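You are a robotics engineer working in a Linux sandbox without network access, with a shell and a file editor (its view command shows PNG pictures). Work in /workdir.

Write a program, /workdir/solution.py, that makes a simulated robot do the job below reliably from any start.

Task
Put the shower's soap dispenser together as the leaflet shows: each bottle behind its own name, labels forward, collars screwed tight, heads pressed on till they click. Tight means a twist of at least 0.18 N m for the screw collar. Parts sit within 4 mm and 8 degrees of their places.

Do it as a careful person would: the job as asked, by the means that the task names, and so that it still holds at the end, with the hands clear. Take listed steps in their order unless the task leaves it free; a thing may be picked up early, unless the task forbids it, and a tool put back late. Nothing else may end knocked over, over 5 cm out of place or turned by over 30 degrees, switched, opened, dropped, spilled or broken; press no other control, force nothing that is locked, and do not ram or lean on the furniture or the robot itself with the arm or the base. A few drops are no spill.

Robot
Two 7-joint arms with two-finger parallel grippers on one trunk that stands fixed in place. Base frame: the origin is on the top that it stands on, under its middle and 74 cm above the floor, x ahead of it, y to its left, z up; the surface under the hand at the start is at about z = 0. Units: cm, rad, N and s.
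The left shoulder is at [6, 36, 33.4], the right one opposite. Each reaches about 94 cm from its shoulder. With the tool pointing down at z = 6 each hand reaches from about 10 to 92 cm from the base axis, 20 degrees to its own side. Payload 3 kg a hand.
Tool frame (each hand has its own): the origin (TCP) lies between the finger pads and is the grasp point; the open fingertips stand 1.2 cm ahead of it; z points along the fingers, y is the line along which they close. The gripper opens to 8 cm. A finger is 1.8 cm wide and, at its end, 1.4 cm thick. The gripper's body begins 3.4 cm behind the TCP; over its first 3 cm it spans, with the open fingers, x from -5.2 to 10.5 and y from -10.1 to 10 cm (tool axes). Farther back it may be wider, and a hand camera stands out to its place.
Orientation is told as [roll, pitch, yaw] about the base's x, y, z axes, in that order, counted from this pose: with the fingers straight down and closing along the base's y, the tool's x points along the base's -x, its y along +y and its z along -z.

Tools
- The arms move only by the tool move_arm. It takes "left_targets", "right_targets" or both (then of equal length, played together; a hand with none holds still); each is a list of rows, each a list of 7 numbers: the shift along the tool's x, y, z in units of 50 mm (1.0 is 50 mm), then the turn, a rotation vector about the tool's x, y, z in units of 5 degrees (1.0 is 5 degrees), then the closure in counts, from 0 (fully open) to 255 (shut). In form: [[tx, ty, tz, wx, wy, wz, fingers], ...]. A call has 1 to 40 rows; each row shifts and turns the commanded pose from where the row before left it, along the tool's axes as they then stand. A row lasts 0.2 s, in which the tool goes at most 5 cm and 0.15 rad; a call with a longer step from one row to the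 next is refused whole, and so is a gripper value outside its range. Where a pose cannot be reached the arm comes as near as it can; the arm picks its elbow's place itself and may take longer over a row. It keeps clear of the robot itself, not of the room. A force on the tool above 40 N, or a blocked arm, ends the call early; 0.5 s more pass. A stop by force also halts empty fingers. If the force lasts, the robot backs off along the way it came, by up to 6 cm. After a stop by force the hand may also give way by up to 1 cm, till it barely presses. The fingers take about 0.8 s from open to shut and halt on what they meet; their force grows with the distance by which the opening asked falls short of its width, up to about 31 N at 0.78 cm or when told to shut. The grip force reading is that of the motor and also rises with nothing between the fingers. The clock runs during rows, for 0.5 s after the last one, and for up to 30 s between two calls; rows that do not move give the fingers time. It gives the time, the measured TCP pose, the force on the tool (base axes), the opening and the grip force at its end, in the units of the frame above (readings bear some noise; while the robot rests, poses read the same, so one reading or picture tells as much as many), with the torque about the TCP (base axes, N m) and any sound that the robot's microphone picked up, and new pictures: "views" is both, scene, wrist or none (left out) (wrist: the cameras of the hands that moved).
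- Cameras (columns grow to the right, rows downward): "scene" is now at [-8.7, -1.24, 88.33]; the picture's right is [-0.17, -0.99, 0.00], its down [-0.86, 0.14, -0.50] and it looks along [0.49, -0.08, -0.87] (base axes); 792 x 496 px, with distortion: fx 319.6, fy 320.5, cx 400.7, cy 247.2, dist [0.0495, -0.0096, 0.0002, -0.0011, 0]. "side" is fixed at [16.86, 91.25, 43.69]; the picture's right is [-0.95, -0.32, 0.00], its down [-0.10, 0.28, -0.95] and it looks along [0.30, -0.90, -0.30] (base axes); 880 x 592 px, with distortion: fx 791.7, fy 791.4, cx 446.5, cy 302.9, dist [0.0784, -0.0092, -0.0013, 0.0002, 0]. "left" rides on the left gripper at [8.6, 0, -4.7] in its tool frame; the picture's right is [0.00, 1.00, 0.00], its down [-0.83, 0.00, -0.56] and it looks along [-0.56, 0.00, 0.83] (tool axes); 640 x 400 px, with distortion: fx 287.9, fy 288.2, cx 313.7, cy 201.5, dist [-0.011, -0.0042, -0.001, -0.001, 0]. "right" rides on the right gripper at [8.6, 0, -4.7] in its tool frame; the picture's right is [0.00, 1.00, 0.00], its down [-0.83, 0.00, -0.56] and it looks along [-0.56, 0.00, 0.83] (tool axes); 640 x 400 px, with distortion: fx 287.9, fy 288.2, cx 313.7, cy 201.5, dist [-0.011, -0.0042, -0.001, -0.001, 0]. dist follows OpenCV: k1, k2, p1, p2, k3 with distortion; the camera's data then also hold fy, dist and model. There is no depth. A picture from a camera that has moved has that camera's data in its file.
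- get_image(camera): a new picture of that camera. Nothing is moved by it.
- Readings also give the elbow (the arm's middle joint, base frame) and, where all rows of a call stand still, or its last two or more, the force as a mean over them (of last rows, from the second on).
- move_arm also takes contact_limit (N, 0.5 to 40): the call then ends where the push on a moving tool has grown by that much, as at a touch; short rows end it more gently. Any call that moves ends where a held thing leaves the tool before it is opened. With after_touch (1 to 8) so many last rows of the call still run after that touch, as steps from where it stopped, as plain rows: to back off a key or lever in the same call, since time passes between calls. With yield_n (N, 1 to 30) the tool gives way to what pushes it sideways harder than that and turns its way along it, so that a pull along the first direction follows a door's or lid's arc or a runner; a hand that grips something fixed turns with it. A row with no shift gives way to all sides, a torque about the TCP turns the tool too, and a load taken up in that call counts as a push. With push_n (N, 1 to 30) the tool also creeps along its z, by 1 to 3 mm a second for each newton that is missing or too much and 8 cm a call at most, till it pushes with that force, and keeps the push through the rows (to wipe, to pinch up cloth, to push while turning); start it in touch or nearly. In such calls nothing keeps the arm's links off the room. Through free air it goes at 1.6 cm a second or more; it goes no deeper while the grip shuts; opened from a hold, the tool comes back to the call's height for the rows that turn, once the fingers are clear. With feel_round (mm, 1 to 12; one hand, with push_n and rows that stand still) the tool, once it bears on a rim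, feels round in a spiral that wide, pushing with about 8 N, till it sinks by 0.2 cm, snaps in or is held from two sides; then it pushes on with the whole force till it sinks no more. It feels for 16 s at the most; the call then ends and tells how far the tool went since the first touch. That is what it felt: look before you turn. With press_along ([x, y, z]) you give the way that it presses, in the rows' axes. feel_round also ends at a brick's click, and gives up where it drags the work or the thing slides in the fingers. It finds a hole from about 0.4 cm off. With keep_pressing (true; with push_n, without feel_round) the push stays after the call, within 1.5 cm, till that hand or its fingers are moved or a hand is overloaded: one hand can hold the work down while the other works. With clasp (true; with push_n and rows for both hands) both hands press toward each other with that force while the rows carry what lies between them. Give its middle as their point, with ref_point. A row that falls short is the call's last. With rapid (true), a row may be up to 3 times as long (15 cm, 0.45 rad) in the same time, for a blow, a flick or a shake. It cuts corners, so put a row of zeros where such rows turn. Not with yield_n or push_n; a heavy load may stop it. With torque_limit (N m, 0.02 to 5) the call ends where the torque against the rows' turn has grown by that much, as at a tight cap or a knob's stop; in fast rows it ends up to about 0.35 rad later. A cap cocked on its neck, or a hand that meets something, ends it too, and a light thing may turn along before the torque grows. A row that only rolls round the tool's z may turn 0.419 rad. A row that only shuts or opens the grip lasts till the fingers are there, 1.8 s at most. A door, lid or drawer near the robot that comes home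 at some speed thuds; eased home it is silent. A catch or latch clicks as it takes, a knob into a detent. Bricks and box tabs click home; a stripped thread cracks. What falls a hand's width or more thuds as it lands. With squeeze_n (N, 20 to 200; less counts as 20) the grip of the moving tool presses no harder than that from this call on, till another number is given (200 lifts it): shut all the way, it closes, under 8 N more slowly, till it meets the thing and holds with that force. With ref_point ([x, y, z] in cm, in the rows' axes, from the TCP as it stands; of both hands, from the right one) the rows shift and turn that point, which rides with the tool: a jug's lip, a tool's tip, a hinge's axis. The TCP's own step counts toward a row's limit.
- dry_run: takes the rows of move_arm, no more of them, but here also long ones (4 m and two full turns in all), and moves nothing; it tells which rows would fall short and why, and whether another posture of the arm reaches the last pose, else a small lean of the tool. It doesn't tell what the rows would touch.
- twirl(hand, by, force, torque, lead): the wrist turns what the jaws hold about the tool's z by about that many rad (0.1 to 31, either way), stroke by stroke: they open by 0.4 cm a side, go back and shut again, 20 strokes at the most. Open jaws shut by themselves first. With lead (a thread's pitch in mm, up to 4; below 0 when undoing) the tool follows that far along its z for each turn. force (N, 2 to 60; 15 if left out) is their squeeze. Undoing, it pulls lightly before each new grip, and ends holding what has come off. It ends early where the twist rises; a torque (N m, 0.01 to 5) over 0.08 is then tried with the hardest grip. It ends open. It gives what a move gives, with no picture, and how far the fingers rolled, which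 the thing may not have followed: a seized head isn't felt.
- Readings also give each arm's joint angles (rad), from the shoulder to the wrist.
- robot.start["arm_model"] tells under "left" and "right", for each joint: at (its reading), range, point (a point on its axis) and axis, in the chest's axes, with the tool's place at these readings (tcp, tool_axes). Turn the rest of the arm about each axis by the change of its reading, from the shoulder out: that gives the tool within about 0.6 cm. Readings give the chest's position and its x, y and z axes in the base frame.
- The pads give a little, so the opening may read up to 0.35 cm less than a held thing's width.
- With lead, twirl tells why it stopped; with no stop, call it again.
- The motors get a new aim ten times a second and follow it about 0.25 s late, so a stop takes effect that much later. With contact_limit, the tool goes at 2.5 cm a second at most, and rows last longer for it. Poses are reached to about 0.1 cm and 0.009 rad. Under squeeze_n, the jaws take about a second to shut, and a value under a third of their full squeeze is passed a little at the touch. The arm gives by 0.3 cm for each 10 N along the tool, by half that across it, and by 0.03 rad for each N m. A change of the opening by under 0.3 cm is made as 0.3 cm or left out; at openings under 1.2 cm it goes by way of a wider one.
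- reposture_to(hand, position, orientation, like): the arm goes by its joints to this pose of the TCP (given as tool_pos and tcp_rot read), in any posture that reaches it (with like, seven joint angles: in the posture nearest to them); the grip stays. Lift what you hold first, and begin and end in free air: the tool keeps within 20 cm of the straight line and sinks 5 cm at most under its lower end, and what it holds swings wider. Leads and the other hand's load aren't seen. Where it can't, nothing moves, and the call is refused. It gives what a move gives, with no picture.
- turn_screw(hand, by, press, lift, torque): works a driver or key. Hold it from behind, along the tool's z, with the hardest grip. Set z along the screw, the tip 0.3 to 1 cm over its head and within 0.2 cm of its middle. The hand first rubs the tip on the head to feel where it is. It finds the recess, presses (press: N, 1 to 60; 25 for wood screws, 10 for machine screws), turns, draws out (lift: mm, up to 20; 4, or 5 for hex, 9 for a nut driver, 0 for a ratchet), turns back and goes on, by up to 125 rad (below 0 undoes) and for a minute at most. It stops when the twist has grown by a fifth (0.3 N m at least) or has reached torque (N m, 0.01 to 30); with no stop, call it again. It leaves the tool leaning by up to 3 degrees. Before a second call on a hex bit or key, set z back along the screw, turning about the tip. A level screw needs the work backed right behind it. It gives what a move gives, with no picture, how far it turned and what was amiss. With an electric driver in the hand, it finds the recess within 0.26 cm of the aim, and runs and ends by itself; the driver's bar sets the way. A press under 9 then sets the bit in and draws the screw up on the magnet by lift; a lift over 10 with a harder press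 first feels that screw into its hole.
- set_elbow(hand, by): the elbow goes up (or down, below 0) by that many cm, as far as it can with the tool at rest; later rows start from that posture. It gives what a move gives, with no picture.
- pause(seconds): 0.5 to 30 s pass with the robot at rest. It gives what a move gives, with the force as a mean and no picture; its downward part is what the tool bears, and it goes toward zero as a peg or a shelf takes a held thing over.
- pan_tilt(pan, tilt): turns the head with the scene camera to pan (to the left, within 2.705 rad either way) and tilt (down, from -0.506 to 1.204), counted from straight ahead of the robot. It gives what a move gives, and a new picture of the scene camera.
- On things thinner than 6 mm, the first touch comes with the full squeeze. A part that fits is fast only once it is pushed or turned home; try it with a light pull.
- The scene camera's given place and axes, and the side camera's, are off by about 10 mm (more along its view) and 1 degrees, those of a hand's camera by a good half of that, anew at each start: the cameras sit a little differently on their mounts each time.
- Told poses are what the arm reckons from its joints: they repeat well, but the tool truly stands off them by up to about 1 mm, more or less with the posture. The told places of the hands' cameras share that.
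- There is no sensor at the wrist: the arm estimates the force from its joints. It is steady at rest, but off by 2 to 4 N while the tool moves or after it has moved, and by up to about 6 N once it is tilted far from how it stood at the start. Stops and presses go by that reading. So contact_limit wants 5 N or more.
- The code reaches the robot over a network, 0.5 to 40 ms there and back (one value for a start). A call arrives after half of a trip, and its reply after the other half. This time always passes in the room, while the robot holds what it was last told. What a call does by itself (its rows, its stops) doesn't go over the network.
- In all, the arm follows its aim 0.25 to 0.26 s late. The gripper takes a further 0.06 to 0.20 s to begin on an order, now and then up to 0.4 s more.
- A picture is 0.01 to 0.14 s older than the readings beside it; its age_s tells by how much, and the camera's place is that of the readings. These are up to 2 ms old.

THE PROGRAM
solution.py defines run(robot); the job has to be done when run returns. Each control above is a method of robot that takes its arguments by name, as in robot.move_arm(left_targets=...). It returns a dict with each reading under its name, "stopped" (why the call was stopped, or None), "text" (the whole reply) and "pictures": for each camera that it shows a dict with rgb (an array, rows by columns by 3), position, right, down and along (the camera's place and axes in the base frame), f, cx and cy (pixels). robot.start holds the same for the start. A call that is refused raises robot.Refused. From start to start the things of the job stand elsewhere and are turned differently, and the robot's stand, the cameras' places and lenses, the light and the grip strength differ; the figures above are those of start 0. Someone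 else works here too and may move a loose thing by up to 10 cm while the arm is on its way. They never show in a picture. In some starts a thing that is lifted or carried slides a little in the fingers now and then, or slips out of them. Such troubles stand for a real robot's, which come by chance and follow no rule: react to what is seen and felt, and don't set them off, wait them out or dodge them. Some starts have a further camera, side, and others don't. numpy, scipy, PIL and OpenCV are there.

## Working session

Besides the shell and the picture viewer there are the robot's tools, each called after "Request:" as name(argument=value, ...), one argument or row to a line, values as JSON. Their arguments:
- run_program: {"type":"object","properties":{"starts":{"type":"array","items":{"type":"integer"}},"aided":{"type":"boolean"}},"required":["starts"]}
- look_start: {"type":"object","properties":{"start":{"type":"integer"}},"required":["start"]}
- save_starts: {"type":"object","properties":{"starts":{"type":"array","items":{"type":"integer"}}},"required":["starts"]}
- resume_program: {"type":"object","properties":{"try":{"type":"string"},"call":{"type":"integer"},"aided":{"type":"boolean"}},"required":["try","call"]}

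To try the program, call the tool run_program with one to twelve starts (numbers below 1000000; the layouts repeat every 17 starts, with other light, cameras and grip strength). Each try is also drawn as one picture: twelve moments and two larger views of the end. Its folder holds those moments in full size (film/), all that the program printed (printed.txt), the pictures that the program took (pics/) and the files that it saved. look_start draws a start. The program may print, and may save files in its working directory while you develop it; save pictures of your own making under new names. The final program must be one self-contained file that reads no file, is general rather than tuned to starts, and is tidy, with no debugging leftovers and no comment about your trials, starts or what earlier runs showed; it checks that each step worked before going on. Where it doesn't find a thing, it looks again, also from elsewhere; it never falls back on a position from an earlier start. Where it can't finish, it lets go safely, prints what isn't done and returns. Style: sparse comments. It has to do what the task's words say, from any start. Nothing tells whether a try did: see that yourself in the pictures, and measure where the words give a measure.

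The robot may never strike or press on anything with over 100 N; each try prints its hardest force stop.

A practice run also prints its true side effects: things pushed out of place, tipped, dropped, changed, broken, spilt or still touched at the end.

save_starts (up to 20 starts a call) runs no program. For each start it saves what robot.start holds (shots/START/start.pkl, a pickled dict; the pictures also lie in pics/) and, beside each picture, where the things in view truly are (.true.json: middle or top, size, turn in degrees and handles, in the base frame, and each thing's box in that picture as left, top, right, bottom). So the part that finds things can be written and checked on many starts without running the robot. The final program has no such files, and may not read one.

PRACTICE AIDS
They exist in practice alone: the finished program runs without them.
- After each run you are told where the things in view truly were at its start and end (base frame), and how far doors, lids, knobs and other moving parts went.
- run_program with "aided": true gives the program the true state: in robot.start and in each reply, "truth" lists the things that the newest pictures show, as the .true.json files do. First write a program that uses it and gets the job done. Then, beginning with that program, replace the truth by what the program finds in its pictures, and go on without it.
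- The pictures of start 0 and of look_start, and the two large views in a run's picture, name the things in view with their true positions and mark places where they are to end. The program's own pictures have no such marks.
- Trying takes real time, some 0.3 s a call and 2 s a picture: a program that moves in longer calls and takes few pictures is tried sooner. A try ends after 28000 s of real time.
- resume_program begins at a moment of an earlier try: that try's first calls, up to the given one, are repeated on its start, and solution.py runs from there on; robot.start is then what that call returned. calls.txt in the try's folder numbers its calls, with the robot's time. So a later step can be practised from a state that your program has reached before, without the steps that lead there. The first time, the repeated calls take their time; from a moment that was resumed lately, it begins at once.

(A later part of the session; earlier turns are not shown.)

```bash
cd /workdir && ls dev v | head -80 && wc -l dev/[a-e]_*.py && cat mk.sh
```

```text
dev:
__pycache__
a_model.py
b_motion.py
c_vision.py
cam0.py
count
d_scene.py
dbg.py
e1.py
e2.py
e3.py
e4.py
e_job.py
ed.py
fix0.npy
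lib.py
old_pads.txt
p1.py
p2.py
p3.py
rep.py
show.py
t1.py
t10.py
t11.py
t12.py
t13.py
t14.py
t15.py
t16.py
t17.py
t18.py
t19.py
t2.py
t20.py
t21.py
t22.py
t23.py
t24.py
t25.py
t26.py
t27.py
t28.py
t29.py
t3.py
t30.py
t31.py
t32.py
t33.py
t34.py
t35.py
t36.py
t37.py
t38.py
t39.py
t4.py
t40.py
t41.py
t42.py
t43.py
t44.py
t45.py
t46.py
t47.py
t48.py
t49.py
t5.py
t50.py
t51.py
t52.py
t53.py
t54.py
t55.py
t56.py
t57.py
t58.py
t59.py
t6.py
t60.py
   347 dev/a_model.py
   558 dev/b_motion.py
   257 dev/c_vision.py
   277 dev/d_scene.py
   468 dev/e_job.py
  1907 total
#!/bin/bash
# mk.sh [wrap args] = with logging wrapper; mk.sh final = clean
cd /workdir
cat dev/[a-e]_*.py > solution.py
if [ "$1" != final ]; then printf "\n\nimport sys; sys.path.insert(0,'/workdir/dev')\nimport dbg\nrun = dbg.wrap(globals(), $1)\n" >> solution.py; fi
python -m py_compile solution.py && wc -l solution.py
```

```bash
cd /workdir && cat dev/d_scene.py
```

```text
# ---------------------------------------------------------------- keeping track of the things

# The score from which a fit is believed, and how far off a first guess of the turn may be.
SURE = {"caddy": 0.55, "leaflet": 0.5, "stand": 0.5, "tray": 0.55, "bottle": 0.6, "pump": 0.5, "collar": 0.7, "head": 0.62}
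SWING = {"caddy": 4, "leaflet": 5, "stand": 5, "tray": 5, "bottle": 12, "pump": 0, "collar": 0, "head": 20}
HUES = np.array([(-0.6, 1.2, -0.6), (0.35, -0.1, -0.25), (-0.6, -0.2, 0.8)])
SPOTS = [(22, 20), (48, 20), (22, -20), (48, -20)]
MORE_SPOTS = [(35, 0), (18, 0), (55, 0), (35, 38), (35, -38), (58, 38), (58, -38), (20, -45), (20, 45)]


def sure(thing, pose):
    return SURE[thing.kind] - 0.1 * (thing.kind == "collar" and on_side(pose))


def merit(found):
    return found.score * found.seen ** 0.15


def around(pose, reach):
    x, y = pose[:2, 3]
    return max(x - reach, TABLE[0]), min(x + reach, TABLE[1]), max(y - reach, TABLE[2]), min(y + reach, TABLE[3])


class Scene:
    def __init__(self, rig):
        self.rig, self.faced, self.decoys, self.doubts = rig, set(), [], []
        self.caddy, self.leaflet, self.stand, self.tray = map(Thing, ("caddy", "leaflet", "stand", "tray"))
        self.bottles = {colour: Thing("bottle", colour) for colour in COLOURS}
        self.pumps, self.collars, self.heads = ([Thing(kind) for _ in WELLS] for kind in ("pump", "collar", "head"))
        rig.things = [self.caddy, self.leaflet, self.stand, *self.bottles.values(), self.tray,
                      *self.pumps, *self.collars, *self.heads]

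    def lost(self):
        return [thing for thing in self.rig.things if thing.place is None]

    def peer(self, poses, arm=None, extra=0.0):
        """A view from one of these poses, by the hand that holds something or else by the one that is out."""
        arms = [arm for arm in self.rig.arms if arm.load] or ([arm] if arm else self.rig.arms)
        for arm in sorted(arms, key=lambda arm: np.linalg.norm(arm.pose[:3, 3] - poses[:, :3, 3].mean(0))):
            if arm.visit(poses, extra):
                if not arm.load and arm.closure:
                    arm.grip(8.0)
                return [arm.look()]
        return []

    def overlook(self, spot, distance=48.0):
        return self.peer(vantages(np.r_[spot, 0.0], distance, ROUND, (34, 20)))

    def front_view(self, face, width, before=()):
        """A view of a face that looks along its -y, from where it shows best but for the views had before."""
        points, solids = carry(face, np.outer(np.linspace(-0.5, 0.5, 9), (width, 0, 0))), self.rig.solids()
        yaws = yaw_of(face) + 90 + np.arange(-60, 61, 15)
        poses = np.vstack([vantages(face[:3, 3], distance, yaws, (0, 12, 22, -12)) for distance in (30, 38, 46)])
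        eyes = (poses @ MOUNT)[:, :3, 3]
        extra = np.linalg.norm(eyes - face[:3, 3], axis=1) ** 2 / (20 * (eyes - face[:3, 3]) @ -face[:3, 1])
        extra += [8 * hidden(points, eye, solids).mean() for eye in eyes]
        for view in before:
            extra += 20 * (np.linalg.norm(eyes - view.camera[:3, 3], axis=1) < 8)
        return self.peer(poses, extra=extra)

    def vacant(self, thing, poses):
        """Which of these poses nothing else takes up. A bottle is unmistakable, and may have pushed small things aside."""
        core = thing.skin + 0.5 * (thing.skin.mean(0) - thing.skin)
        points = carry_all(np.array(poses), np.vstack([core, thing.shape[0].pose[:3, 3]]))
        but = [other for other in self.rig.things if other.base is thing or thing.colour and other.kind in PARTS]
        return clearance(points, 0.0, self.rig.solids(thing, *but)) > -0.2

    def borne(self, thing, pose):
        """Whether the thing would stay at that pose: flat on the table, or in touch with something."""
        flat = abs(np.sin(np.radians(2 * tilt_of(pose)))) < 0.45 and abs(thing.floor(pose)) < 0.6
        return flat or clearance(carry(pose, thing.skin)[None], 0.0, self.rig.solids(thing))[0] < 0.8

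    def right_colour(self, thing, pose, views):
        if not thing.colour:
            return True
        faces = [pose @ frame(z=10.4, roll=-90)] + [pose @ frame(z=1.6, yaw=yaw) @ frame(y=-2.5) for yaw in (0, 90, 180, 270)]
        patches = [view.patch(face, (-1.8, 1.8), (-1.0, 0.0, 1.0), self.rig.solids(thing)) for face in faces for view in views]
        patches = [patch for patch in patches if patch is not None]
        return bool(patches) and list(COLOURS)[(HUES @ np.median(patches, 0)).argmax()] == thing.colour

    def place(self, thing, views, guess, play):
        swing = SWING[thing.kind] or 10 * (tilt_of(guess) > 12)
        known, thing.place = thing.place, guess  # what rides on it would be there, too
        solids, thing.place = self.rig.solids(thing), known
        return fit(thing, views, solids, guess, (play, play, 0, 0, 0, swing * min(play, 1)))

    def candidates(self, thing, views, region, count, fallen=False, grace=0.0):
        """The places in the region that look most like the thing, the best first."""
        lies = thing.lies() if fallen else [np.eye(4)]
        lies += [raised(lie, CADDY_TOP) for lie in lies if fallen and abs(np.sin(np.radians(2 * tilt_of(lie)))) < 0.2]
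        guesses = thing.haunts * fallen
        for lie in lies:
            poses = [pose for _, pose in sorted(scan(thing, views, region, lie), key=lambda peak: -peak[0])[:150]]
            poses = [pose for pose in poses if all(apart(pose, decoy)[0] > 2.5 for decoy in self.decoys)]
            guesses += [pose for pose, free in zip(poses, self.vacant(thing, poses)) if free][:count] if poses else []
        fits = [self.place(thing, views, pose, 3.0 if thing is self.leaflet else 1.0) for pose in guesses]
        for found in sorted(fits, key=merit, reverse=True)[:5 * fallen]:
            free = fit(thing, views, self.rig.solids(thing), found.pose, (0.7, 0.7, 1.5, 12, 12, 8))
            fits.append(free._replace(score=free.score - 0.06))
        fits = [found for found in fits if found.score + grace > sure(thing, found.pose) and found.seen > 15]
        return sorted((found for found in fits if self.borne(thing, found.pose)), key=merit, reverse=True)

    def search(self, views, things, region=TABLE, fallen=False, grace=0.0):
        """Give a pose to each of these lost things that the views show. What scores within the grace is noted as a doubt."""
        for name in dict.fromkeys(thing.name for thing in things if fallen or thing.kind != "pump"):
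            like = [thing for thing in things if thing.name == name]
            for found in self.candidates(like[0], views, region, 3 if fallen else 4 + 2 * len(like), fallen, grace):
                if like and self.vacant(like[0], [found.pose])[0] and self.right_colour(like[0], found.pose, views):
                    self.faced.discard(like[0])
                    if found.score > sure(like[0], found.pose):
                        like.pop(0).set(found.pose)
                    else:
                        self.doubts.append((like[0], found))

    def survey(self):
        rig, views = self.rig, []
        for arm in rig.arms:
            arm.surface()
        for spot in SPOTS:
            views += self.peer(vantages(np.r_[spot, 0.0], 48.0, [0], [34]), rig.arms[spot[1] < 0]) or self.overlook(spot)
        for spot in MORE_SPOTS:
            fits = [found for view in views for found in self.candidates(self.caddy, [view], TABLE, 2) if found.seen > 100]
            if fits:
                self.caddy.set(max(fits, key=lambda found: found.score * found.seen ** 0.5).pose)
                break
            views += self.overlook(spot)
        else:
            raise Stuck("the caddy is nowhere to be seen")
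        calibrate(rig, self.caddy, views)
        self.search(views, [self.leaflet])
        close = self.circle(30.0 if self.leaflet.pose is not None else 40.0, (120, 0, -120), 15, rig.arms[::-1])
        calibrate(rig, self.caddy, views + close)
        self.leaflet.set(None)
        self.search(views, [self.leaflet])
        views += close
        self.search(views, self.lost())
        for pump, hole in zip(self.pumps, HOLES):
            pump.base, pump.place = self.stand, hole
        self.recover(views)
        views += self.circle(15.0, (60, -60), 30, rig.arms)
        calibrate(rig, self.caddy, views)
        self.order = self.read_names(views)
        return views

    def circle(self, distance, sides, step, arms):
        """Views of the caddy from about these sides, by each hand."""
        middle, front, steps = self.caddy.pose[:3, 3] + CADDY_TOP * UP, yaw_of(self.caddy.pose) + 90, np.arange(-3, 4)
        return [view for arm, side in product(arms, sides) for view in
                self.peer(vantages(middle, distance, front + side + step * steps, (0, 15)), arm, np.repeat(steps ** 2 / 4, 2))]

    def examine(self, thing, pose):
        """Look from several sides at where a thing seems to lie. It is lost unless these views show it."""
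        middle, distance, views = thing.pivot(pose), 17 + np.ptp(thing.corners, axis=0).max(), []
        for yaws in np.reshape(ROUND, (3, 4)):
            for farther, leans in ((0, (0, 15, 30)), (9, (0, 15, 30)), (14, (-15, 0, 15, 45, 56))):
                fresh = self.peer(vantages(middle[:3, 3], distance + farther, yaws, leans))
                views += fresh
                if fresh:
                    break
        thing.set(None)
        thing.haunts = thing.haunts[:2] + [pose]
        if views:
            self.search(views, [thing], around(middle, 8), fallen=True, grace=0.12)
            self.review(views[-1], middle[:3, 3], thing)
        if thing.pose is None:
            thing.haunts.pop()
            self.decoys.append(pose)
        elif thing.kind == "collar" and on_side(thing.pose) and thing.pose[:2, 2] @ pose[:2, 2] < 0:
            thing.set(thing.pose @ frame(z=1.9, roll=180))  # on its side it looks alike either way round

    def recover(self, views=()):
        """Look for what is lost: first where it was last seen, then all over the table."""
        views, last_seen = list(views), self.rig.last_seen
        for thing in self.lost():
            if thing in last_seen and thing.floor(last_seen[thing]) < 2:
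                self.examine(thing, last_seen[thing])
        self.decoys = []
        spots = [(last_seen[thing][:2, 3] + aside, 38.0) for thing in self.lost() if thing in last_seen
                 for aside in ((0, 0), (-7, 12), (-7, -12), (12, 0))]
        for spot, distance in spots + [(spot, 42.0) for spot in MORE_SPOTS + SPOTS]:
            if not self.lost():
                break
            fresh = self.overlook(spot, distance) or self.overlook(spot, distance + 12)
            views += fresh
            for some in (fresh, views[-4:]) if fresh else ():
                self.search(some, [thing for thing in self.lost() if thing not in last_seen])
            for thing in [thing for thing in self.lost() if thing in last_seen and fresh]:
                self.search(views[-2:], [thing], around(fresh[0].camera, 36), fallen=True)
                if thing.pose is not None:
                    self.examine(thing, thing.pose)
        for thing, found in sorted(self.doubts, key=lambda doubt: -merit(doubt[1])):
            if thing.pose is None:
                thing.set(found.pose)
        self.decoys, self.doubts = [], []
        if self.lost() == [self.leaflet]:
            self.rig.things.remove(self.leaflet)
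        if self.lost():
            raise Stuck(f"the {self.lost()[0].name} is nowhere to be seen")

    def read_names(self, views):
        """The colours of the caddy's name plates, from its left to its right."""
        front, tried = self.caddy.pose @ frame(y=-6.5, z=1.8), []
        for _ in range(6):
            totals = dict.fromkeys(permutations(range(3)), 0.0)
            for view in views + tried:
                plates = [view.patch(front @ frame(x), np.linspace(-2.8, 2.8, 15), (-0.6, -0.2, 0.2, 0.6), self.rig.solids())
                          for x, _ in WELLS]
                for order in totals if all(plate is not None for plate in plates) else ():
                    totals[order] += sum(HUES[hue] @ plate for hue, plate in zip(order, plates))
            second, best = sorted(totals, key=totals.get)[-2:]
            if totals[best] > totals[second] + 0.1:
                return [list(COLOURS)[hue] for hue in best]
            tried += self.front_view(front, 21.0, tried)
        raise Stuck("the names on the caddy cannot be read")

    def label_scores(self, bottle, views):
        """For each face, how clearly it bears a label's outline; nan if it is not seen."""
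        scores, label, solids = np.full(4, np.nan), Thing("label", bottle.colour), self.rig.solids()
        for side, view in product(range(4), views):
            turned = bottle.pose @ frame(yaw=90 * side)
            if unit(carry(inv(turned @ label.shape[0].pose), view.camera[:3, 3]))[2] > 0.25:
                found = fit(label, [view], solids, turned, (0.15, 0.15, 0, 0, 0, 1.5))
                scores[side] = np.fmax(scores[side], found.score) if found.seen > 13 else scores[side]
        return scores

    def face(self, bottle, views=()):
        """Turn a standing bottle's frame so that its front is the face with the label; False if that is not seen."""
        if bottle in self.faced or bottle.fallen:
            return bottle in self.faced
        scores = self.label_scores(bottle, views)
        for steep, side in product((False, True), (0, 2, 1, 3)):
            if not scores[side] < 0.4 and not (scores > 0.6).any():
                turned = bottle.pose @ frame(yaw=90 * side)
                yaws = yaw_of(turned) + 90 + np.array([0, 20, -20, 40, -40])
                fresh = (self.overlook(carry(turned, np.array([0, -14.0, 0]))[:2], 36.0) if steep
                         else self.peer(vantages(bottle.pose[:3, 3] + 5 * UP, 28.0, yaws, (0, 12))))
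                for view in fresh:
                    self.confirm(bottle, view)
                scores = np.fmax(scores, self.label_scores(bottle, fresh))
        if (scores > 0.6).any() or (scores < 0.4).sum() == 3:
            bottle.set(bottle.pose @ frame(yaw=90 * np.nan_to_num(scores, nan=0.5).argmax()), bottle.base)
            self.faced.add(bottle)
        return bottle in self.faced

    def share_shown(self, thing, view):
        edges = outline(thing, thing.pose, view.camera, 0.02)
        shown = view.shows(carry(thing.pose, edges.points), self.rig.solids(thing))
        return shown.mean() if len(shown) else 0.0

    def follow(self, thing, view):
        """Bring a loose thing's pose up to date. False if it has been moved, or is lost."""
        was, found = thing.pose, self.place(thing, [view], thing.pose, 0.6)
        if found.score < sure(thing, was) and thing.kind in PARTS and thing.kind != "pump" and not thing.fallen:
            rivals = [rival for rival in self.candidates(thing, [view], around(was, 13), 3)
                      if rival.score > max(found.score + 0.2, 0.7) and rival.seen > found.seen / 2
                      and self.right_colour(thing, rival.pose, [view])]
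            if rivals and np.linalg.norm(rivals[0].pose[:3, 3] - was[:3, 3]) > 0.7:
                self.faced.discard(thing)
                thing.set(rivals[0].pose)
                return False
        if found.score < sure(thing, was) - 0.15:
            self.rig.lose(thing)
            return False
        thing.set(found.pose, thing.base)
        return True

    def confirm(self, thing, view, share=0.25):
        if self.share_shown(thing, view) > share and not self.follow(thing, view):
            raise Slipped(f"the {thing.name} is not where it was")

    def review(self, view, spot, *but):
        """Check the loose things near a spot; True if they all are where they were."""
        near = [thing for thing in self.rig.loose(self.leaflet, *but)
                if np.linalg.norm(carry(thing.pose, thing.skin)[:, :2] - spot[:2], axis=1).min() < 22]
        return all([self.follow(thing, view) for thing in near if self.share_shown(thing, view) > 0.6])
```

```bash
cd /workdir && cat dev/e_job.py
```

```text
# ---------------------------------------------------------------- the job

# How far a thing may turn and sag in the fingers, and the turns in which it fits its seat.
SPIN = {"tray": 0.7, "bottle": 0.7, "pump": 0, "collar": 0, "head": 6, "stand": 0.7}
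SAG = {"tray": 3.0, "bottle": 0.8, "pump": 0.8, "collar": 0.4, "head": 0.4, "stand": 3.0}
FITS = {"tray": (0, 180), "bottle": (0,), "head": (0,), "pump": ANY_TURN, "collar": ANY_TURN}
RING = np.array([np.zeros(2)] + [frame(yaw=yaw)[:2, 0] for yaw in (0, 180, 60, 240, 120, 300)])
PROBES = np.vstack([0.15 * RING, 0.3 * RING])
TRIES = 4


def level(tool):
    """The level frame at the tool whose y is the fingers' closing line and whose x points to the camera."""
    return frame(*tool[:3, 3], yaw_of(tool @ frame(yaw=90)) + 90)


class Job:
    def __init__(self, robot):
        self.rig = Rig(robot)
        self.scene = Scene(self.rig)
        self.caddy, self.task = self.scene.caddy, "finding the things"
        self.planner = Planner(self.rig, self.caddy)
        self.taken_as = self.stand_home = None

    def persist(self, step, *arguments):
        """Begin a step anew till it has worked."""
        for _ in range(5 * TRIES):
            try:
                self.scene.recover()
                return step(*arguments)
            except Slipped as trouble:
                print(trouble)
                for arm in self.rig.arms:
                    arm.back_off()
        raise Stuck("it fails again and again")

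    def take(self, thing, plan, slack=0.35):
        arm, scene, lift, fallen = plan.arm, self.scene, LIFT[thing.kind], thing.fallen
        opening = plan.width + widening(thing)

        def tool(height):
            return raised(thing.pose @ plan.grasp, height)

        arm.setbacks.append(tool(0.0))
        arm.travel(arm.aloft(tool(lift), HOVER), plan.posture)
        if not arm.can_reach(tool(lift), tool(0.0)):
            raise Slipped(f"the {arm.name} hand does not reach the {thing.name} that way")
        view = arm.look()
        if not scene.review(view, thing.pose[:3, 3], thing):
            raise Slipped(f"something near the {thing.name} has been moved")
        scene.confirm(thing, view)
        arm.grip(opening)
        there = arm.approach(tool(lift)) and arm.approach(tool(3.0))
        if there:
            scene.confirm(thing, arm.look())
        if not (there and arm.line(tool(2.6), 1.0) and arm.lower(arm.pose[2, 3] - tool(0.0)[2, 3])):
            raise Slipped(f"the {arm.name} hand met something on its way to the {thing.name}")
        arm.grip(0.0)
        if abs(arm.width - plan.width + 0.1) > slack:
            arm.grip(opening)
            raise Slipped(f"the {arm.name} hand missed the {thing.name}")
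        closing = arm.pose[:3, 1]
        thing.set(shifted(thing.pose, (arm.pose - tool(0.0))[:3, 3] @ closing * closing), arm)
        arm.load, arm.load_width, self.taken_as = thing, arm.width, thing.place
        arm.setbacks.pop()
        arm.rise(lift, 1.5)
        if fallen:
            arm.rise(np.ptp(thing.skin[:, 2]) / 2, 1.5)
            self.see_hold(arm, arm.look(), swung=True)

    def make_room(self, thing):
        """Bring a thing that is hard to get at into the open, or set aside what keeps the hands from it."""
        plan = self.planner.pinch(thing)
        if plan:
            self.take(thing, plan, plan.width - 0.4)
            self.set_down(plan.arm)
            raise Slipped(f"the {thing.name} has been brought into the open")
        for other in self.planner.hindrances(thing):
            plan = self.planner.plan([other], None)[1]
            if np.isfinite(plan.cost):
                if other is self.scene.stand and self.stand_home is None:
                    self.stand_home = other.pose
                self.take(other, plan)
                self.set_down(plan.arm, plan.stop)
                raise Slipped(f"the {other.name} was in the way, and has been set aside")
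        self.shove(thing)

    def return_stand(self):
        stand = self.scene.stand
        for _ in range(TRIES):
            self.scene.recover()
            home = min((self.stand_home @ frame(yaw=yaw) for yaw in (0, 180)), key=lambda home: apart(home, stand.pose)[1])
            distance, angle = apart(home, stand.pose)
            if distance < 2.5 and angle < 12:
                return
            plan = self.planner.plan([stand], home)[1]
            if np.isfinite(plan.cost):
                self.take(stand, plan)
                self.set_down(plan.arm, home if plan.direct else plan.stop)
        raise Stuck("the hands cannot bring it there")

    def shove(self, thing):
        """Move a thing that no hand can take out into the open, and have it looked for anew."""
        plan = not thing.base and self.planner.shove(thing)
        if plan:
            arm, tool, posture, way = plan
            over = raised(tool, RETREAT)
            arm.setbacks.append(tool)
            arm.grip(0.0)
            arm.travel(arm.aloft(over, HOVER), posture)
            if arm.can_reach(over, tool) and arm.approach(over) and arm.approach(raised(tool, 3.0)):
                if arm.lower(arm.pose[2, 3] - tool[2, 3], 0.3):
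                    arm.line(shifted(arm.pose, way), 0.4, contact_limit=2 * TOUCH)
                else:
                    arm.line(shifted(arm.pose, way), 0.25, push_n=8.0, press_along=(-arm.pose[2, :3]).tolist())
                thing.set(shifted(thing.pose, 0.8 * (arm.pose - tool)[:3, 3] * [1, 1, 0]))
                arm.line(shifted(arm.pose, 0.5 * (UP - unit(way))))
            arm.rise(RETREAT)
        self.rig.lose(thing)
        raise Slipped(f"no hand could take the {thing.name} from where it was")

    def see_hold(self, arm, view, swung=False, borne=False):
        """Find how the thing sits in the fingers: as it was taken, unless it has clearly slid. Tells how far it has tilted."""
        thing, solids, pivot, taken = arm.load, self.rig.solids(arm.load), level(arm.pose), arm.pose @ self.taken_as

        def turned(angle, play, sag):
            guess = pivot @ frame(pitch=angle) @ inv(pivot) @ taken
            return fit(thing, [view], solids, guess, (play, 0.3, play, 0.4, sag, SPIN[thing.kind]), pivot)

        found = firm = turned(0, 0.35, SAG[thing.kind])
        if swung or firm.score < 0.5:
            rivals = [turned(angle, 0.8, 6) for angle in range(-84, 85, 12)]
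            best = max(rivals, key=lambda rival: rival.score * rival.seen ** 0.3)
            clearer = best.score > max(firm.score + 0.15, 0.6) and best.score * best.seen > 1.2 * firm.score * firm.seen
            if best.seen > firm.seen / 2 and (clearer or swung and best.score > firm.score + 0.05):
                found = best
        sunk = (taken - found.pose)[2, 3]
        tilt = tilt_of(inv(taken) @ found.pose) * (found is not firm)
        unlikely = borne and sunk > 0.1 and tilt < 6 and (sunk < 0.25 or found.score < 0.8)
        if found.score > 0.4 and not unlikely:
            slid = found is not firm or swung or abs(sunk) > 0.25
            thing.set(found.pose if slid or thing.kind == "tray" else raised(found.pose, sunk), arm)
            self.taken_as = thing.place if slid else self.taken_as
        return tilt

    def see_part(self, part, view):
        """Find where a part on the caddy stands within its play."""
        found = fit(part, [view], self.rig.solids(part), part.pose, (0.25, 0.25, 0, 0, 0, 0))
        if found.score > 0.45 and found.seen > 10:
            part.set(found.pose, part.base)

    def peek(self, arm, tool, part):
        """A pose beside this one from which the camera looks down on a part, past the fingers and what they hold."""
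        asides = [UP + reach * frame(yaw=yaw)[:3, 0] for reach in (1.5, 3.0, 4.5, 6.0) for yaw in ROUND]
        poses, top = np.array([shifted(tool, aside) for aside in asides]), carry(part.pose, part.skin[part.skin[:, 2] > 1])
        eyes = (poses @ MOUNT)[:, :3, 3]
        costs = 0.02 * np.linalg.norm(asides, axis=1) + 0.05 * np.linalg.norm((eyes - top.mean(0))[:, :2], axis=1)
        costs += np.minimum(arm.chain.solve(poses, arm.joints)[1], 50) / 20
        costs += 9 * (arm.hand_gaps(poses, arm.width, self.rig.solids(arm.load), True) < 0.8)
        for i, (T, eye) in enumerate(zip(poses, eyes)):
            blinds = [(block, T) for block in fingers(arm.width)] + [(block, T @ arm.load.place) for block in arm.load.shape]
            off_picture = unit(top - eye) @ (T @ MOUNT)[:3, 2] < 0.86
            costs[i] += (hidden(top, eye, blinds, 0.35) | off_picture).mean()
        return poses[costs.argmin()]

    def bring(self, arm, seats, base, under):
        """Bring the held thing over the easiest of these seats, and say where that is as the hand's camera sees it."""
        thing, entry, solids = arm.load, ENTRY[arm.load.kind] if base else 3.5, self.rig.solids(arm.load)
        rise, (seats, extra) = max(entry, RETREAT), map(np.array, zip(*seats))
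        goals = base.pose @ seats if base else seats
        tools = goals @ inv(thing.place)
        costs, postures = arm.rate(tools, arm.load_width + RELEASE, solids, rise, HOVER, least=0.1)
        for i in np.flatnonzero(np.isfinite(costs)) if base else ():
            eye = (raised(tools[i], entry) @ MOUNT)[:3, 3]
            costs[i] += 3 * hidden(carry(goals[i], thing.skin)[::3], eye, solids).mean() ** 2
        best = (costs + extra + 0.12 * np.abs(postures - arm.joints).sum(1)).argmin()
        if not np.isfinite(costs[best]):
            raise Slipped(f"the {arm.name} hand cannot bring the {thing.name} to its place")
        arm.setbacks.append(tools[best])
        arm.travel(arm.aloft(raised(tools[best], rise), HOVER), postures[best])
        goal = goals[best]
        for stage, height in enumerate((rise, entry, entry)[:3 if base else 2]):
            view = arm.look()
            if self.see_hold(arm, view) > (6 if base else 20):
                raise Slipped(f"the {thing.name} has tilted in the fingers")
            if not self.scene.review(view, goal[:3, 3], self.caddy):
                raise Slipped(f"something near the place of the {thing.name} has been moved")
            if base:
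                self.scene.confirm(base, view, 0.15)
                goal = base.pose @ seats[best]
            for part in under:
                self.see_part(part, view)
                goal = centred(goal, part.pose)
            tool = raised(goal, height) @ inv(thing.place)
            if not arm.approach(self.peek(arm, tool, under[-1]) if stage == 1 and under and thing.kind == "head" else tool):
                raise Slipped(f"the {thing.name} met something over its place")
        return goal

    def seat(self, arm, goal, slack):
        """Lower the held thing; where it rests on a rim, lift it a little and try beside. The pose at which it went in."""
        thing, heights = arm.load, []
        for aside in PROBES:
            there = shifted(goal, level(arm.pose)[:3, :2] @ aside)
            height = thing.pose[2, 3] - goal[2, 3]
            if heights:
                arm.line(raised(there, height) @ inv(thing.place), 1.0)
            if height < 1.8 or arm.lower(height - 1.2):
                arm.lower(thing.pose[2, 3] - goal[2, 3] + slack / 2, 0.2)
            if thing.kind == "head" and thing.pose[2, 3] < goal[2, 3] + slack:
                return there
            tilted = self.see_hold(arm, arm.look(), borne=True) > 6
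            height, ends = thing.pose[2, 3] - goal[2, 3], (carry(thing.pose, thing.skin) - carry(goal, thing.skin))[:, 2]
            heights.append(height)
            lowest = height < max(heights) - 0.12 or len(heights) > len(RING) and height < min(heights) + 0.06
            if height < (max(slack, 0.35) if lowest else slack) and np.abs(ends).max() < slack + 0.3:
                return there
            arm.rise(0.8, 1.0)
            if tilted:
                break
        raise Slipped(f"the {thing.name} does not go into its place")

    def press(self, arm, clicks):
        """Push a head down till one more click is heard. One that has not entered does not give at all."""
        rest, top, force = arm.read("contact_force")[2], arm.pose[2, 3], 0.0
        for _ in range(10):
            gives = arm.pose[2, 3] < top - 0.06
            if self.rig.clicks > clicks or force > (29 if gives else 13) or arm.load.pose[2, 3] < HEAD_END - 0.5:
                break
            arm.push(0.25)
            force = arm.read("contact_force")[2] - rest
        arm.push(-GIVE * force)
        return self.rig.clicks > clicks

    def clings(self, arm, goal):
        """Lift the held part off its seat; True, and down again, if the bottle has come up with it."""
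        bottle = min(self.scene.bottles.values(), key=lambda bottle: apart(bottle.pose, arm.load.pose)[0])
        arm.rise(max((goal - arm.load.pose)[2, 3] + 2.4, 0.0), 1.0)
        view, solids = arm.look(), self.rig.solids(*[thing for thing in self.rig.things if thing.base is self.caddy])
        up, down = (fit(bottle, [view], solids, raised(bottle.pose, z), (0.2, 0.2, z / 3, 1, 1, 1)) for z in (2.0, 0.0))
        if up.score < max(down.score + 0.05, 0.45) or up.pose[2, 3] < BOTTLE_Z + 0.7:
            return False
        arm.lower(2.5, 0.2)
        return True

    def put(self, arm, seats, base=None, under=()):
        """Let go of the held thing at one of the seats. Gives a view of it there, or None if it is still held."""
        thing, clicks, goal = arm.load, self.rig.clicks, None
        snaps = base and thing.kind == "head"
        try:
            self.scene.recover()
            goal = self.bring(arm, seats, base, under)
            if snaps:
                self.seat(arm, raised(goal, HEAD_START - HEAD_END), 0.13)
                if not self.press(arm, clicks):
                    raise Slipped("a head does not click")
            elif base:
                goal = self.seat(arm, goal, 0.25)
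            else:
                arm.lower(thing.pose[2, 3] - goal[2, 3] + 0.35, 0.25)
                goal = raised(goal, (thing.pose - goal)[2, 3])
        except Slipped as trouble:
            if not arm.load:
                raise
            print(trouble)
            if not (under and goal is not None and self.clings(arm, goal)):
                arm.back_off()
                self.see_hold(arm, arm.look())
                return None
            if snaps and not self.press(arm, clicks):
                self.release(arm, goal, base)
                raise Stuck("a head has jammed") from trouble
        arm.setbacks.pop()
        return self.release(arm, goal, base)

    def release(self, arm, goal, base):
        """Let go, come up and look. A thing that has come up on a finger is gripped again."""
        thing, hold, arm.load = arm.load, arm.load.place, None
        thing.set(goal, base)
        arm.grip(arm.load_width + RELEASE)
        arm.rise(RETREAT)
        view, solids = arm.look(), self.rig.solids(thing)
        down, up = (fit(thing, [view], solids, pose, (0.6, 0.6, 0.3, 1, 1, 1)) for pose in (goal, arm.pose @ hold))
        if up.score > max(down.score + 0.25, 0.55):
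            arm.grip(0.0)
            if abs(arm.width - arm.load_width) < 0.3:
                arm.load, thing.base, thing.place = thing, arm, hold
                return None
            arm.grip(arm.load_width + RELEASE)
        return view

    def set_down(self, arm, stop=None):
        """Put the held thing on a free spot, as upright as it can be, or a pump in a free hole of its stand."""
        thing, stand = arm.load, self.scene.stand
        taken = [pump.place[0, 3] for pump in self.scene.pumps if pump.base is stand]
        free = [hole for hole in HOLES if all(abs(hole[0, 3] - x) > 2 for x in taken)]
        holes = [(hole @ frame(yaw=yaw), 0.0) for hole in free for yaw in ANY_TURN]
        if thing.kind == "pump" and self.put(arm, holes, stand):
            return
        for _ in range(TRIES):
            rests = self.planner.rests(thing, stop)
            view = rests and self.put(arm, rests)
            if view:
                break
        else:
            raise Stuck(f"the {thing.name} cannot be put down")
        if tilt_of(thing.pose) > 1 or thing.pose[2, 3] > 0.5:
            arm.setbacks.append(raised(arm.pose, -RETREAT))
            self.rig.lose(thing)
        else:
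            thing.set(raised(thing.pose, -thing.pose[2, 3]))
            self.scene.confirm(thing, view)

    def inspect(self, part, view):
        """How a part that has been let go is seen to sit."""
        solids, spin = self.rig.solids(part), SPIN[part.kind] * 2
        held = fit(part, [view], solids, part.pose, (0.2, 0.2, 0.05, 0.5, 0.5, spin))
        free = fit(part, [view], solids, part.pose, (0.5, 0.5, 1.0, 4, 4, spin))
        return free if free.score > held.score + 0.15 else held

    def mount(self, things, seat, under):
        """Put one of these like things at its seat on the caddy, and give it back."""
        goal, loose = self.caddy.pose @ seat, [thing for thing in things if thing.base is not self.caddy]
        loose = [thing for thing in loose if apart(thing.pose, goal)[0] < 3] or loose
        known = not things[0].colour or self.scene.face(things[0])
        thing, plan = self.planner.plan(loose, goal if known else None)
        arm, thing.haunts = plan.arm, [thing.pose, goal]
        tries = plan.direct * (1 if thing.kind == "head" or thing.fallen else TRIES)
        if not np.isfinite(plan.cost):
            self.make_room(thing)
        self.take(thing, plan)
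        seats = [(seat @ frame(yaw=yaw), 0.0) for yaw in FITS[thing.kind]]
        for _ in range(tries):
            view = self.put(arm, seats, self.caddy, under)
            if view:
                break
        else:
            self.set_down(arm, plan.stop)
            raise Slipped(f"the {thing.name} has been put down, to be taken anew")
        found = self.inspect(thing, view)
        off = (found.pose - thing.pose)[:3, 3]
        if thing.kind == "head":
            self.straighten(arm, thing, found)
        elif found.score < 0.25 or max(np.hypot(*off[:2]), off[2]) > 0.6 or tilt_of(found.pose) > 7:
            thing.set(found.pose) if found.score > 0.45 else self.rig.lose(thing)
            raise Slipped(f"the {thing.name} does not sit in its place")
        return thing

    def straighten(self, arm, head, found):
        """Turn a head that sits askew, with the hand that has just let go of it."""
        askew = yaw_of(inv(head.pose) @ found.pose)
        if found.score > 0.72 and abs(askew) > 4.5 and arm.lower(RETREAT):
            arm.grip(0.0)
            arm.line(head.pose @ frame(yaw=-askew) @ inv(head.pose) @ arm.pose, torque_limit=0.2)
            arm.grip(arm.load_width + RELEASE)
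            arm.rise(RETREAT)

    def grip_collar(self, collar):
        """Set a hand round a collar, along its axis, with room for the wrist to turn."""
        tools, plans = np.array([pointing(*collar.pose[:2, 3], COLLAR_START + 2.3, yaw) for yaw in ANY_TURN]), []
        for arm in self.rig.arms:
            costs, postures = arm.rate(tools, 4.6, self.rig.solids(collar), RETREAT, HOVER, least=0.1)
            costs = costs + 0.3 * np.abs(postures[:, 6] + 0.8) + 0.1 * np.abs(postures - arm.joints).sum(1)
            plans.append((costs.min(), arm, tools[costs.argmin()], postures[costs.argmin()]))
        cost, arm, tool, posture = min(plans, key=lambda plan: plan[0])
        if not np.isfinite(cost):
            raise Stuck("no hand reaches the collar from above")
        arm.setbacks.append(tool)
        arm.travel(raised(tool, RETREAT), posture)
        arm.grip(4.6)
        for _ in range(2):
            view = arm.look()
            self.scene.confirm(self.caddy, view, 0.15)
            self.see_part(collar, view)
            tool = centred(tool, collar.pose)
            there = arm.approach(raised(tool, 3.5))
        if not (there and arm.lower(arm.pose[2, 3] - tool[2, 3])):
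            raise Slipped(f"the {arm.name} hand met something on its way to the collar")
        arm.setbacks.pop()
        return arm

    def twirl(self, arm, by, **options):
        reply = self.rig.call("twirl", hand=arm.name, by=by, lead=10 * THREAD_LEAD * np.sign(by), force=20, **options)
        arm.closure = int(255 * (1 - arm.width / 8))
        return abs(reply["fingers rolled"]), "twist" in str(reply["stopped"])

    def screw(self, collar):
        arm, rolled = self.grip_collar(collar), 0.0
        for by, torque in [(21.0, 0.25)] + 4 * [(3.0, 0.25)] + 4 * [(3.0, 0.21)]:
            if arm.pose[2, 3] < COLLAR_END + 2.3:
                arm.rise(COLLAR_END + 2.4 - arm.pose[2, 3])
            more, tight = self.twirl(arm, by, torque=torque)
            rolled += more
            if tight:
                break
        collar.set(raised(collar.pose, COLLAR_END - collar.pose[2, 3]), self.caddy)
        arm.rise(RETREAT)
        down = self.inspect(collar, arm.look()).pose[2, 3] < COLLAR_END + 0.45
        if tight and not down and rolled < 15 and arm.lower(RETREAT):
            self.twirl(arm, -rolled - 2)
            arm.grip(4.6)
            collar.set(raised(collar.pose, COLLAR_START - COLLAR_END), self.caddy)
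        if not (tight and (down or rolled > 15)):
            raise Slipped("a collar is not down and tight")

    def fit_on(self, things, x, y, z, *under):
        self.task = f"putting the {things[0].name} in its place, and what comes after it"
        return self.persist(self.mount, things, frame(x, y, z), under)

    def fit_bottles(self):
        """Stand each bottle behind its name, and once more if its front is then seen to be bare."""
        scene = self.scene
        bottles = [scene.bottles[colour] for colour in scene.order]
        for _ in range(TRIES):
            for bottle, well in zip(bottles, WELLS):
                if bottle.base is not self.caddy:
                    self.fit_on([bottle], *well, BOTTLE_Z)
            views = scene.front_view(self.caddy.pose @ frame(y=WELLS[0][1] - 2.5, z=7.4), 19.0)
            wrong = [bottle for bottle in bottles if scene.label_scores(bottle, views)[0] < 0.3]
            if not wrong:
                return bottles
            for bottle in wrong:
                scene.faced.discard(bottle)
                bottle.set(bottle.pose)
        raise Stuck("a label does not face forward")

    def run(self):
        scene = self.scene
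        views = scene.survey()
        self.persist(lambda: [scene.face(bottle, views) for bottle in scene.bottles.values()])
        self.fit_on([scene.tray], 0.0, SLOT_Y, TRAY_Z)
        bottles = self.fit_bottles()
        pumps = [self.fit_on(scene.pumps, *well, PUMP_Z, bottle) for well, bottle in zip(WELLS, bottles)]
        for well, bottle, pump in zip(WELLS, bottles, pumps):
            collar = self.fit_on(scene.collars, *well, COLLAR_START, bottle)
            self.task = "screwing the collars tight, and what comes after it"
            self.persist(self.screw, collar)
            pump.set(centred(pump.pose, collar.pose), collar)
            pump.shape = pump.shape[3:]  # the collar covers the rest
        for well, pump in zip(WELLS, pumps):
            self.fit_on(scene.heads, *well, HEAD_END, pump.base, pump)
        if self.stand_home is not None:
            self.task = "putting the stand back"
            self.persist(self.return_stand)

    def leave(self):
        """Let go of what is still held, and take the hands away."""
        for arm in self.rig.arms:
            for step in (self.set_down, self.lay_down, Arm.back_off, Arm.park):
                try:
                    if arm.load or step in (Arm.back_off, Arm.park):
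                        step(arm)
                except (Stuck, Slipped, self.rig.robot.Refused) as trouble:
                    print(trouble)

    def lay_down(self, arm):
        arm.lower(arm.load.floor(arm.load.pose) + 1.0)
        self.release(arm, arm.load.pose, None)


def run(robot):
    job = Job(robot)
    try:
        job.run()
    except (Stuck, Slipped, robot.Refused) as trouble:
        print(f"Not done: {job.task}; {trouble}")
    job.leave()
```

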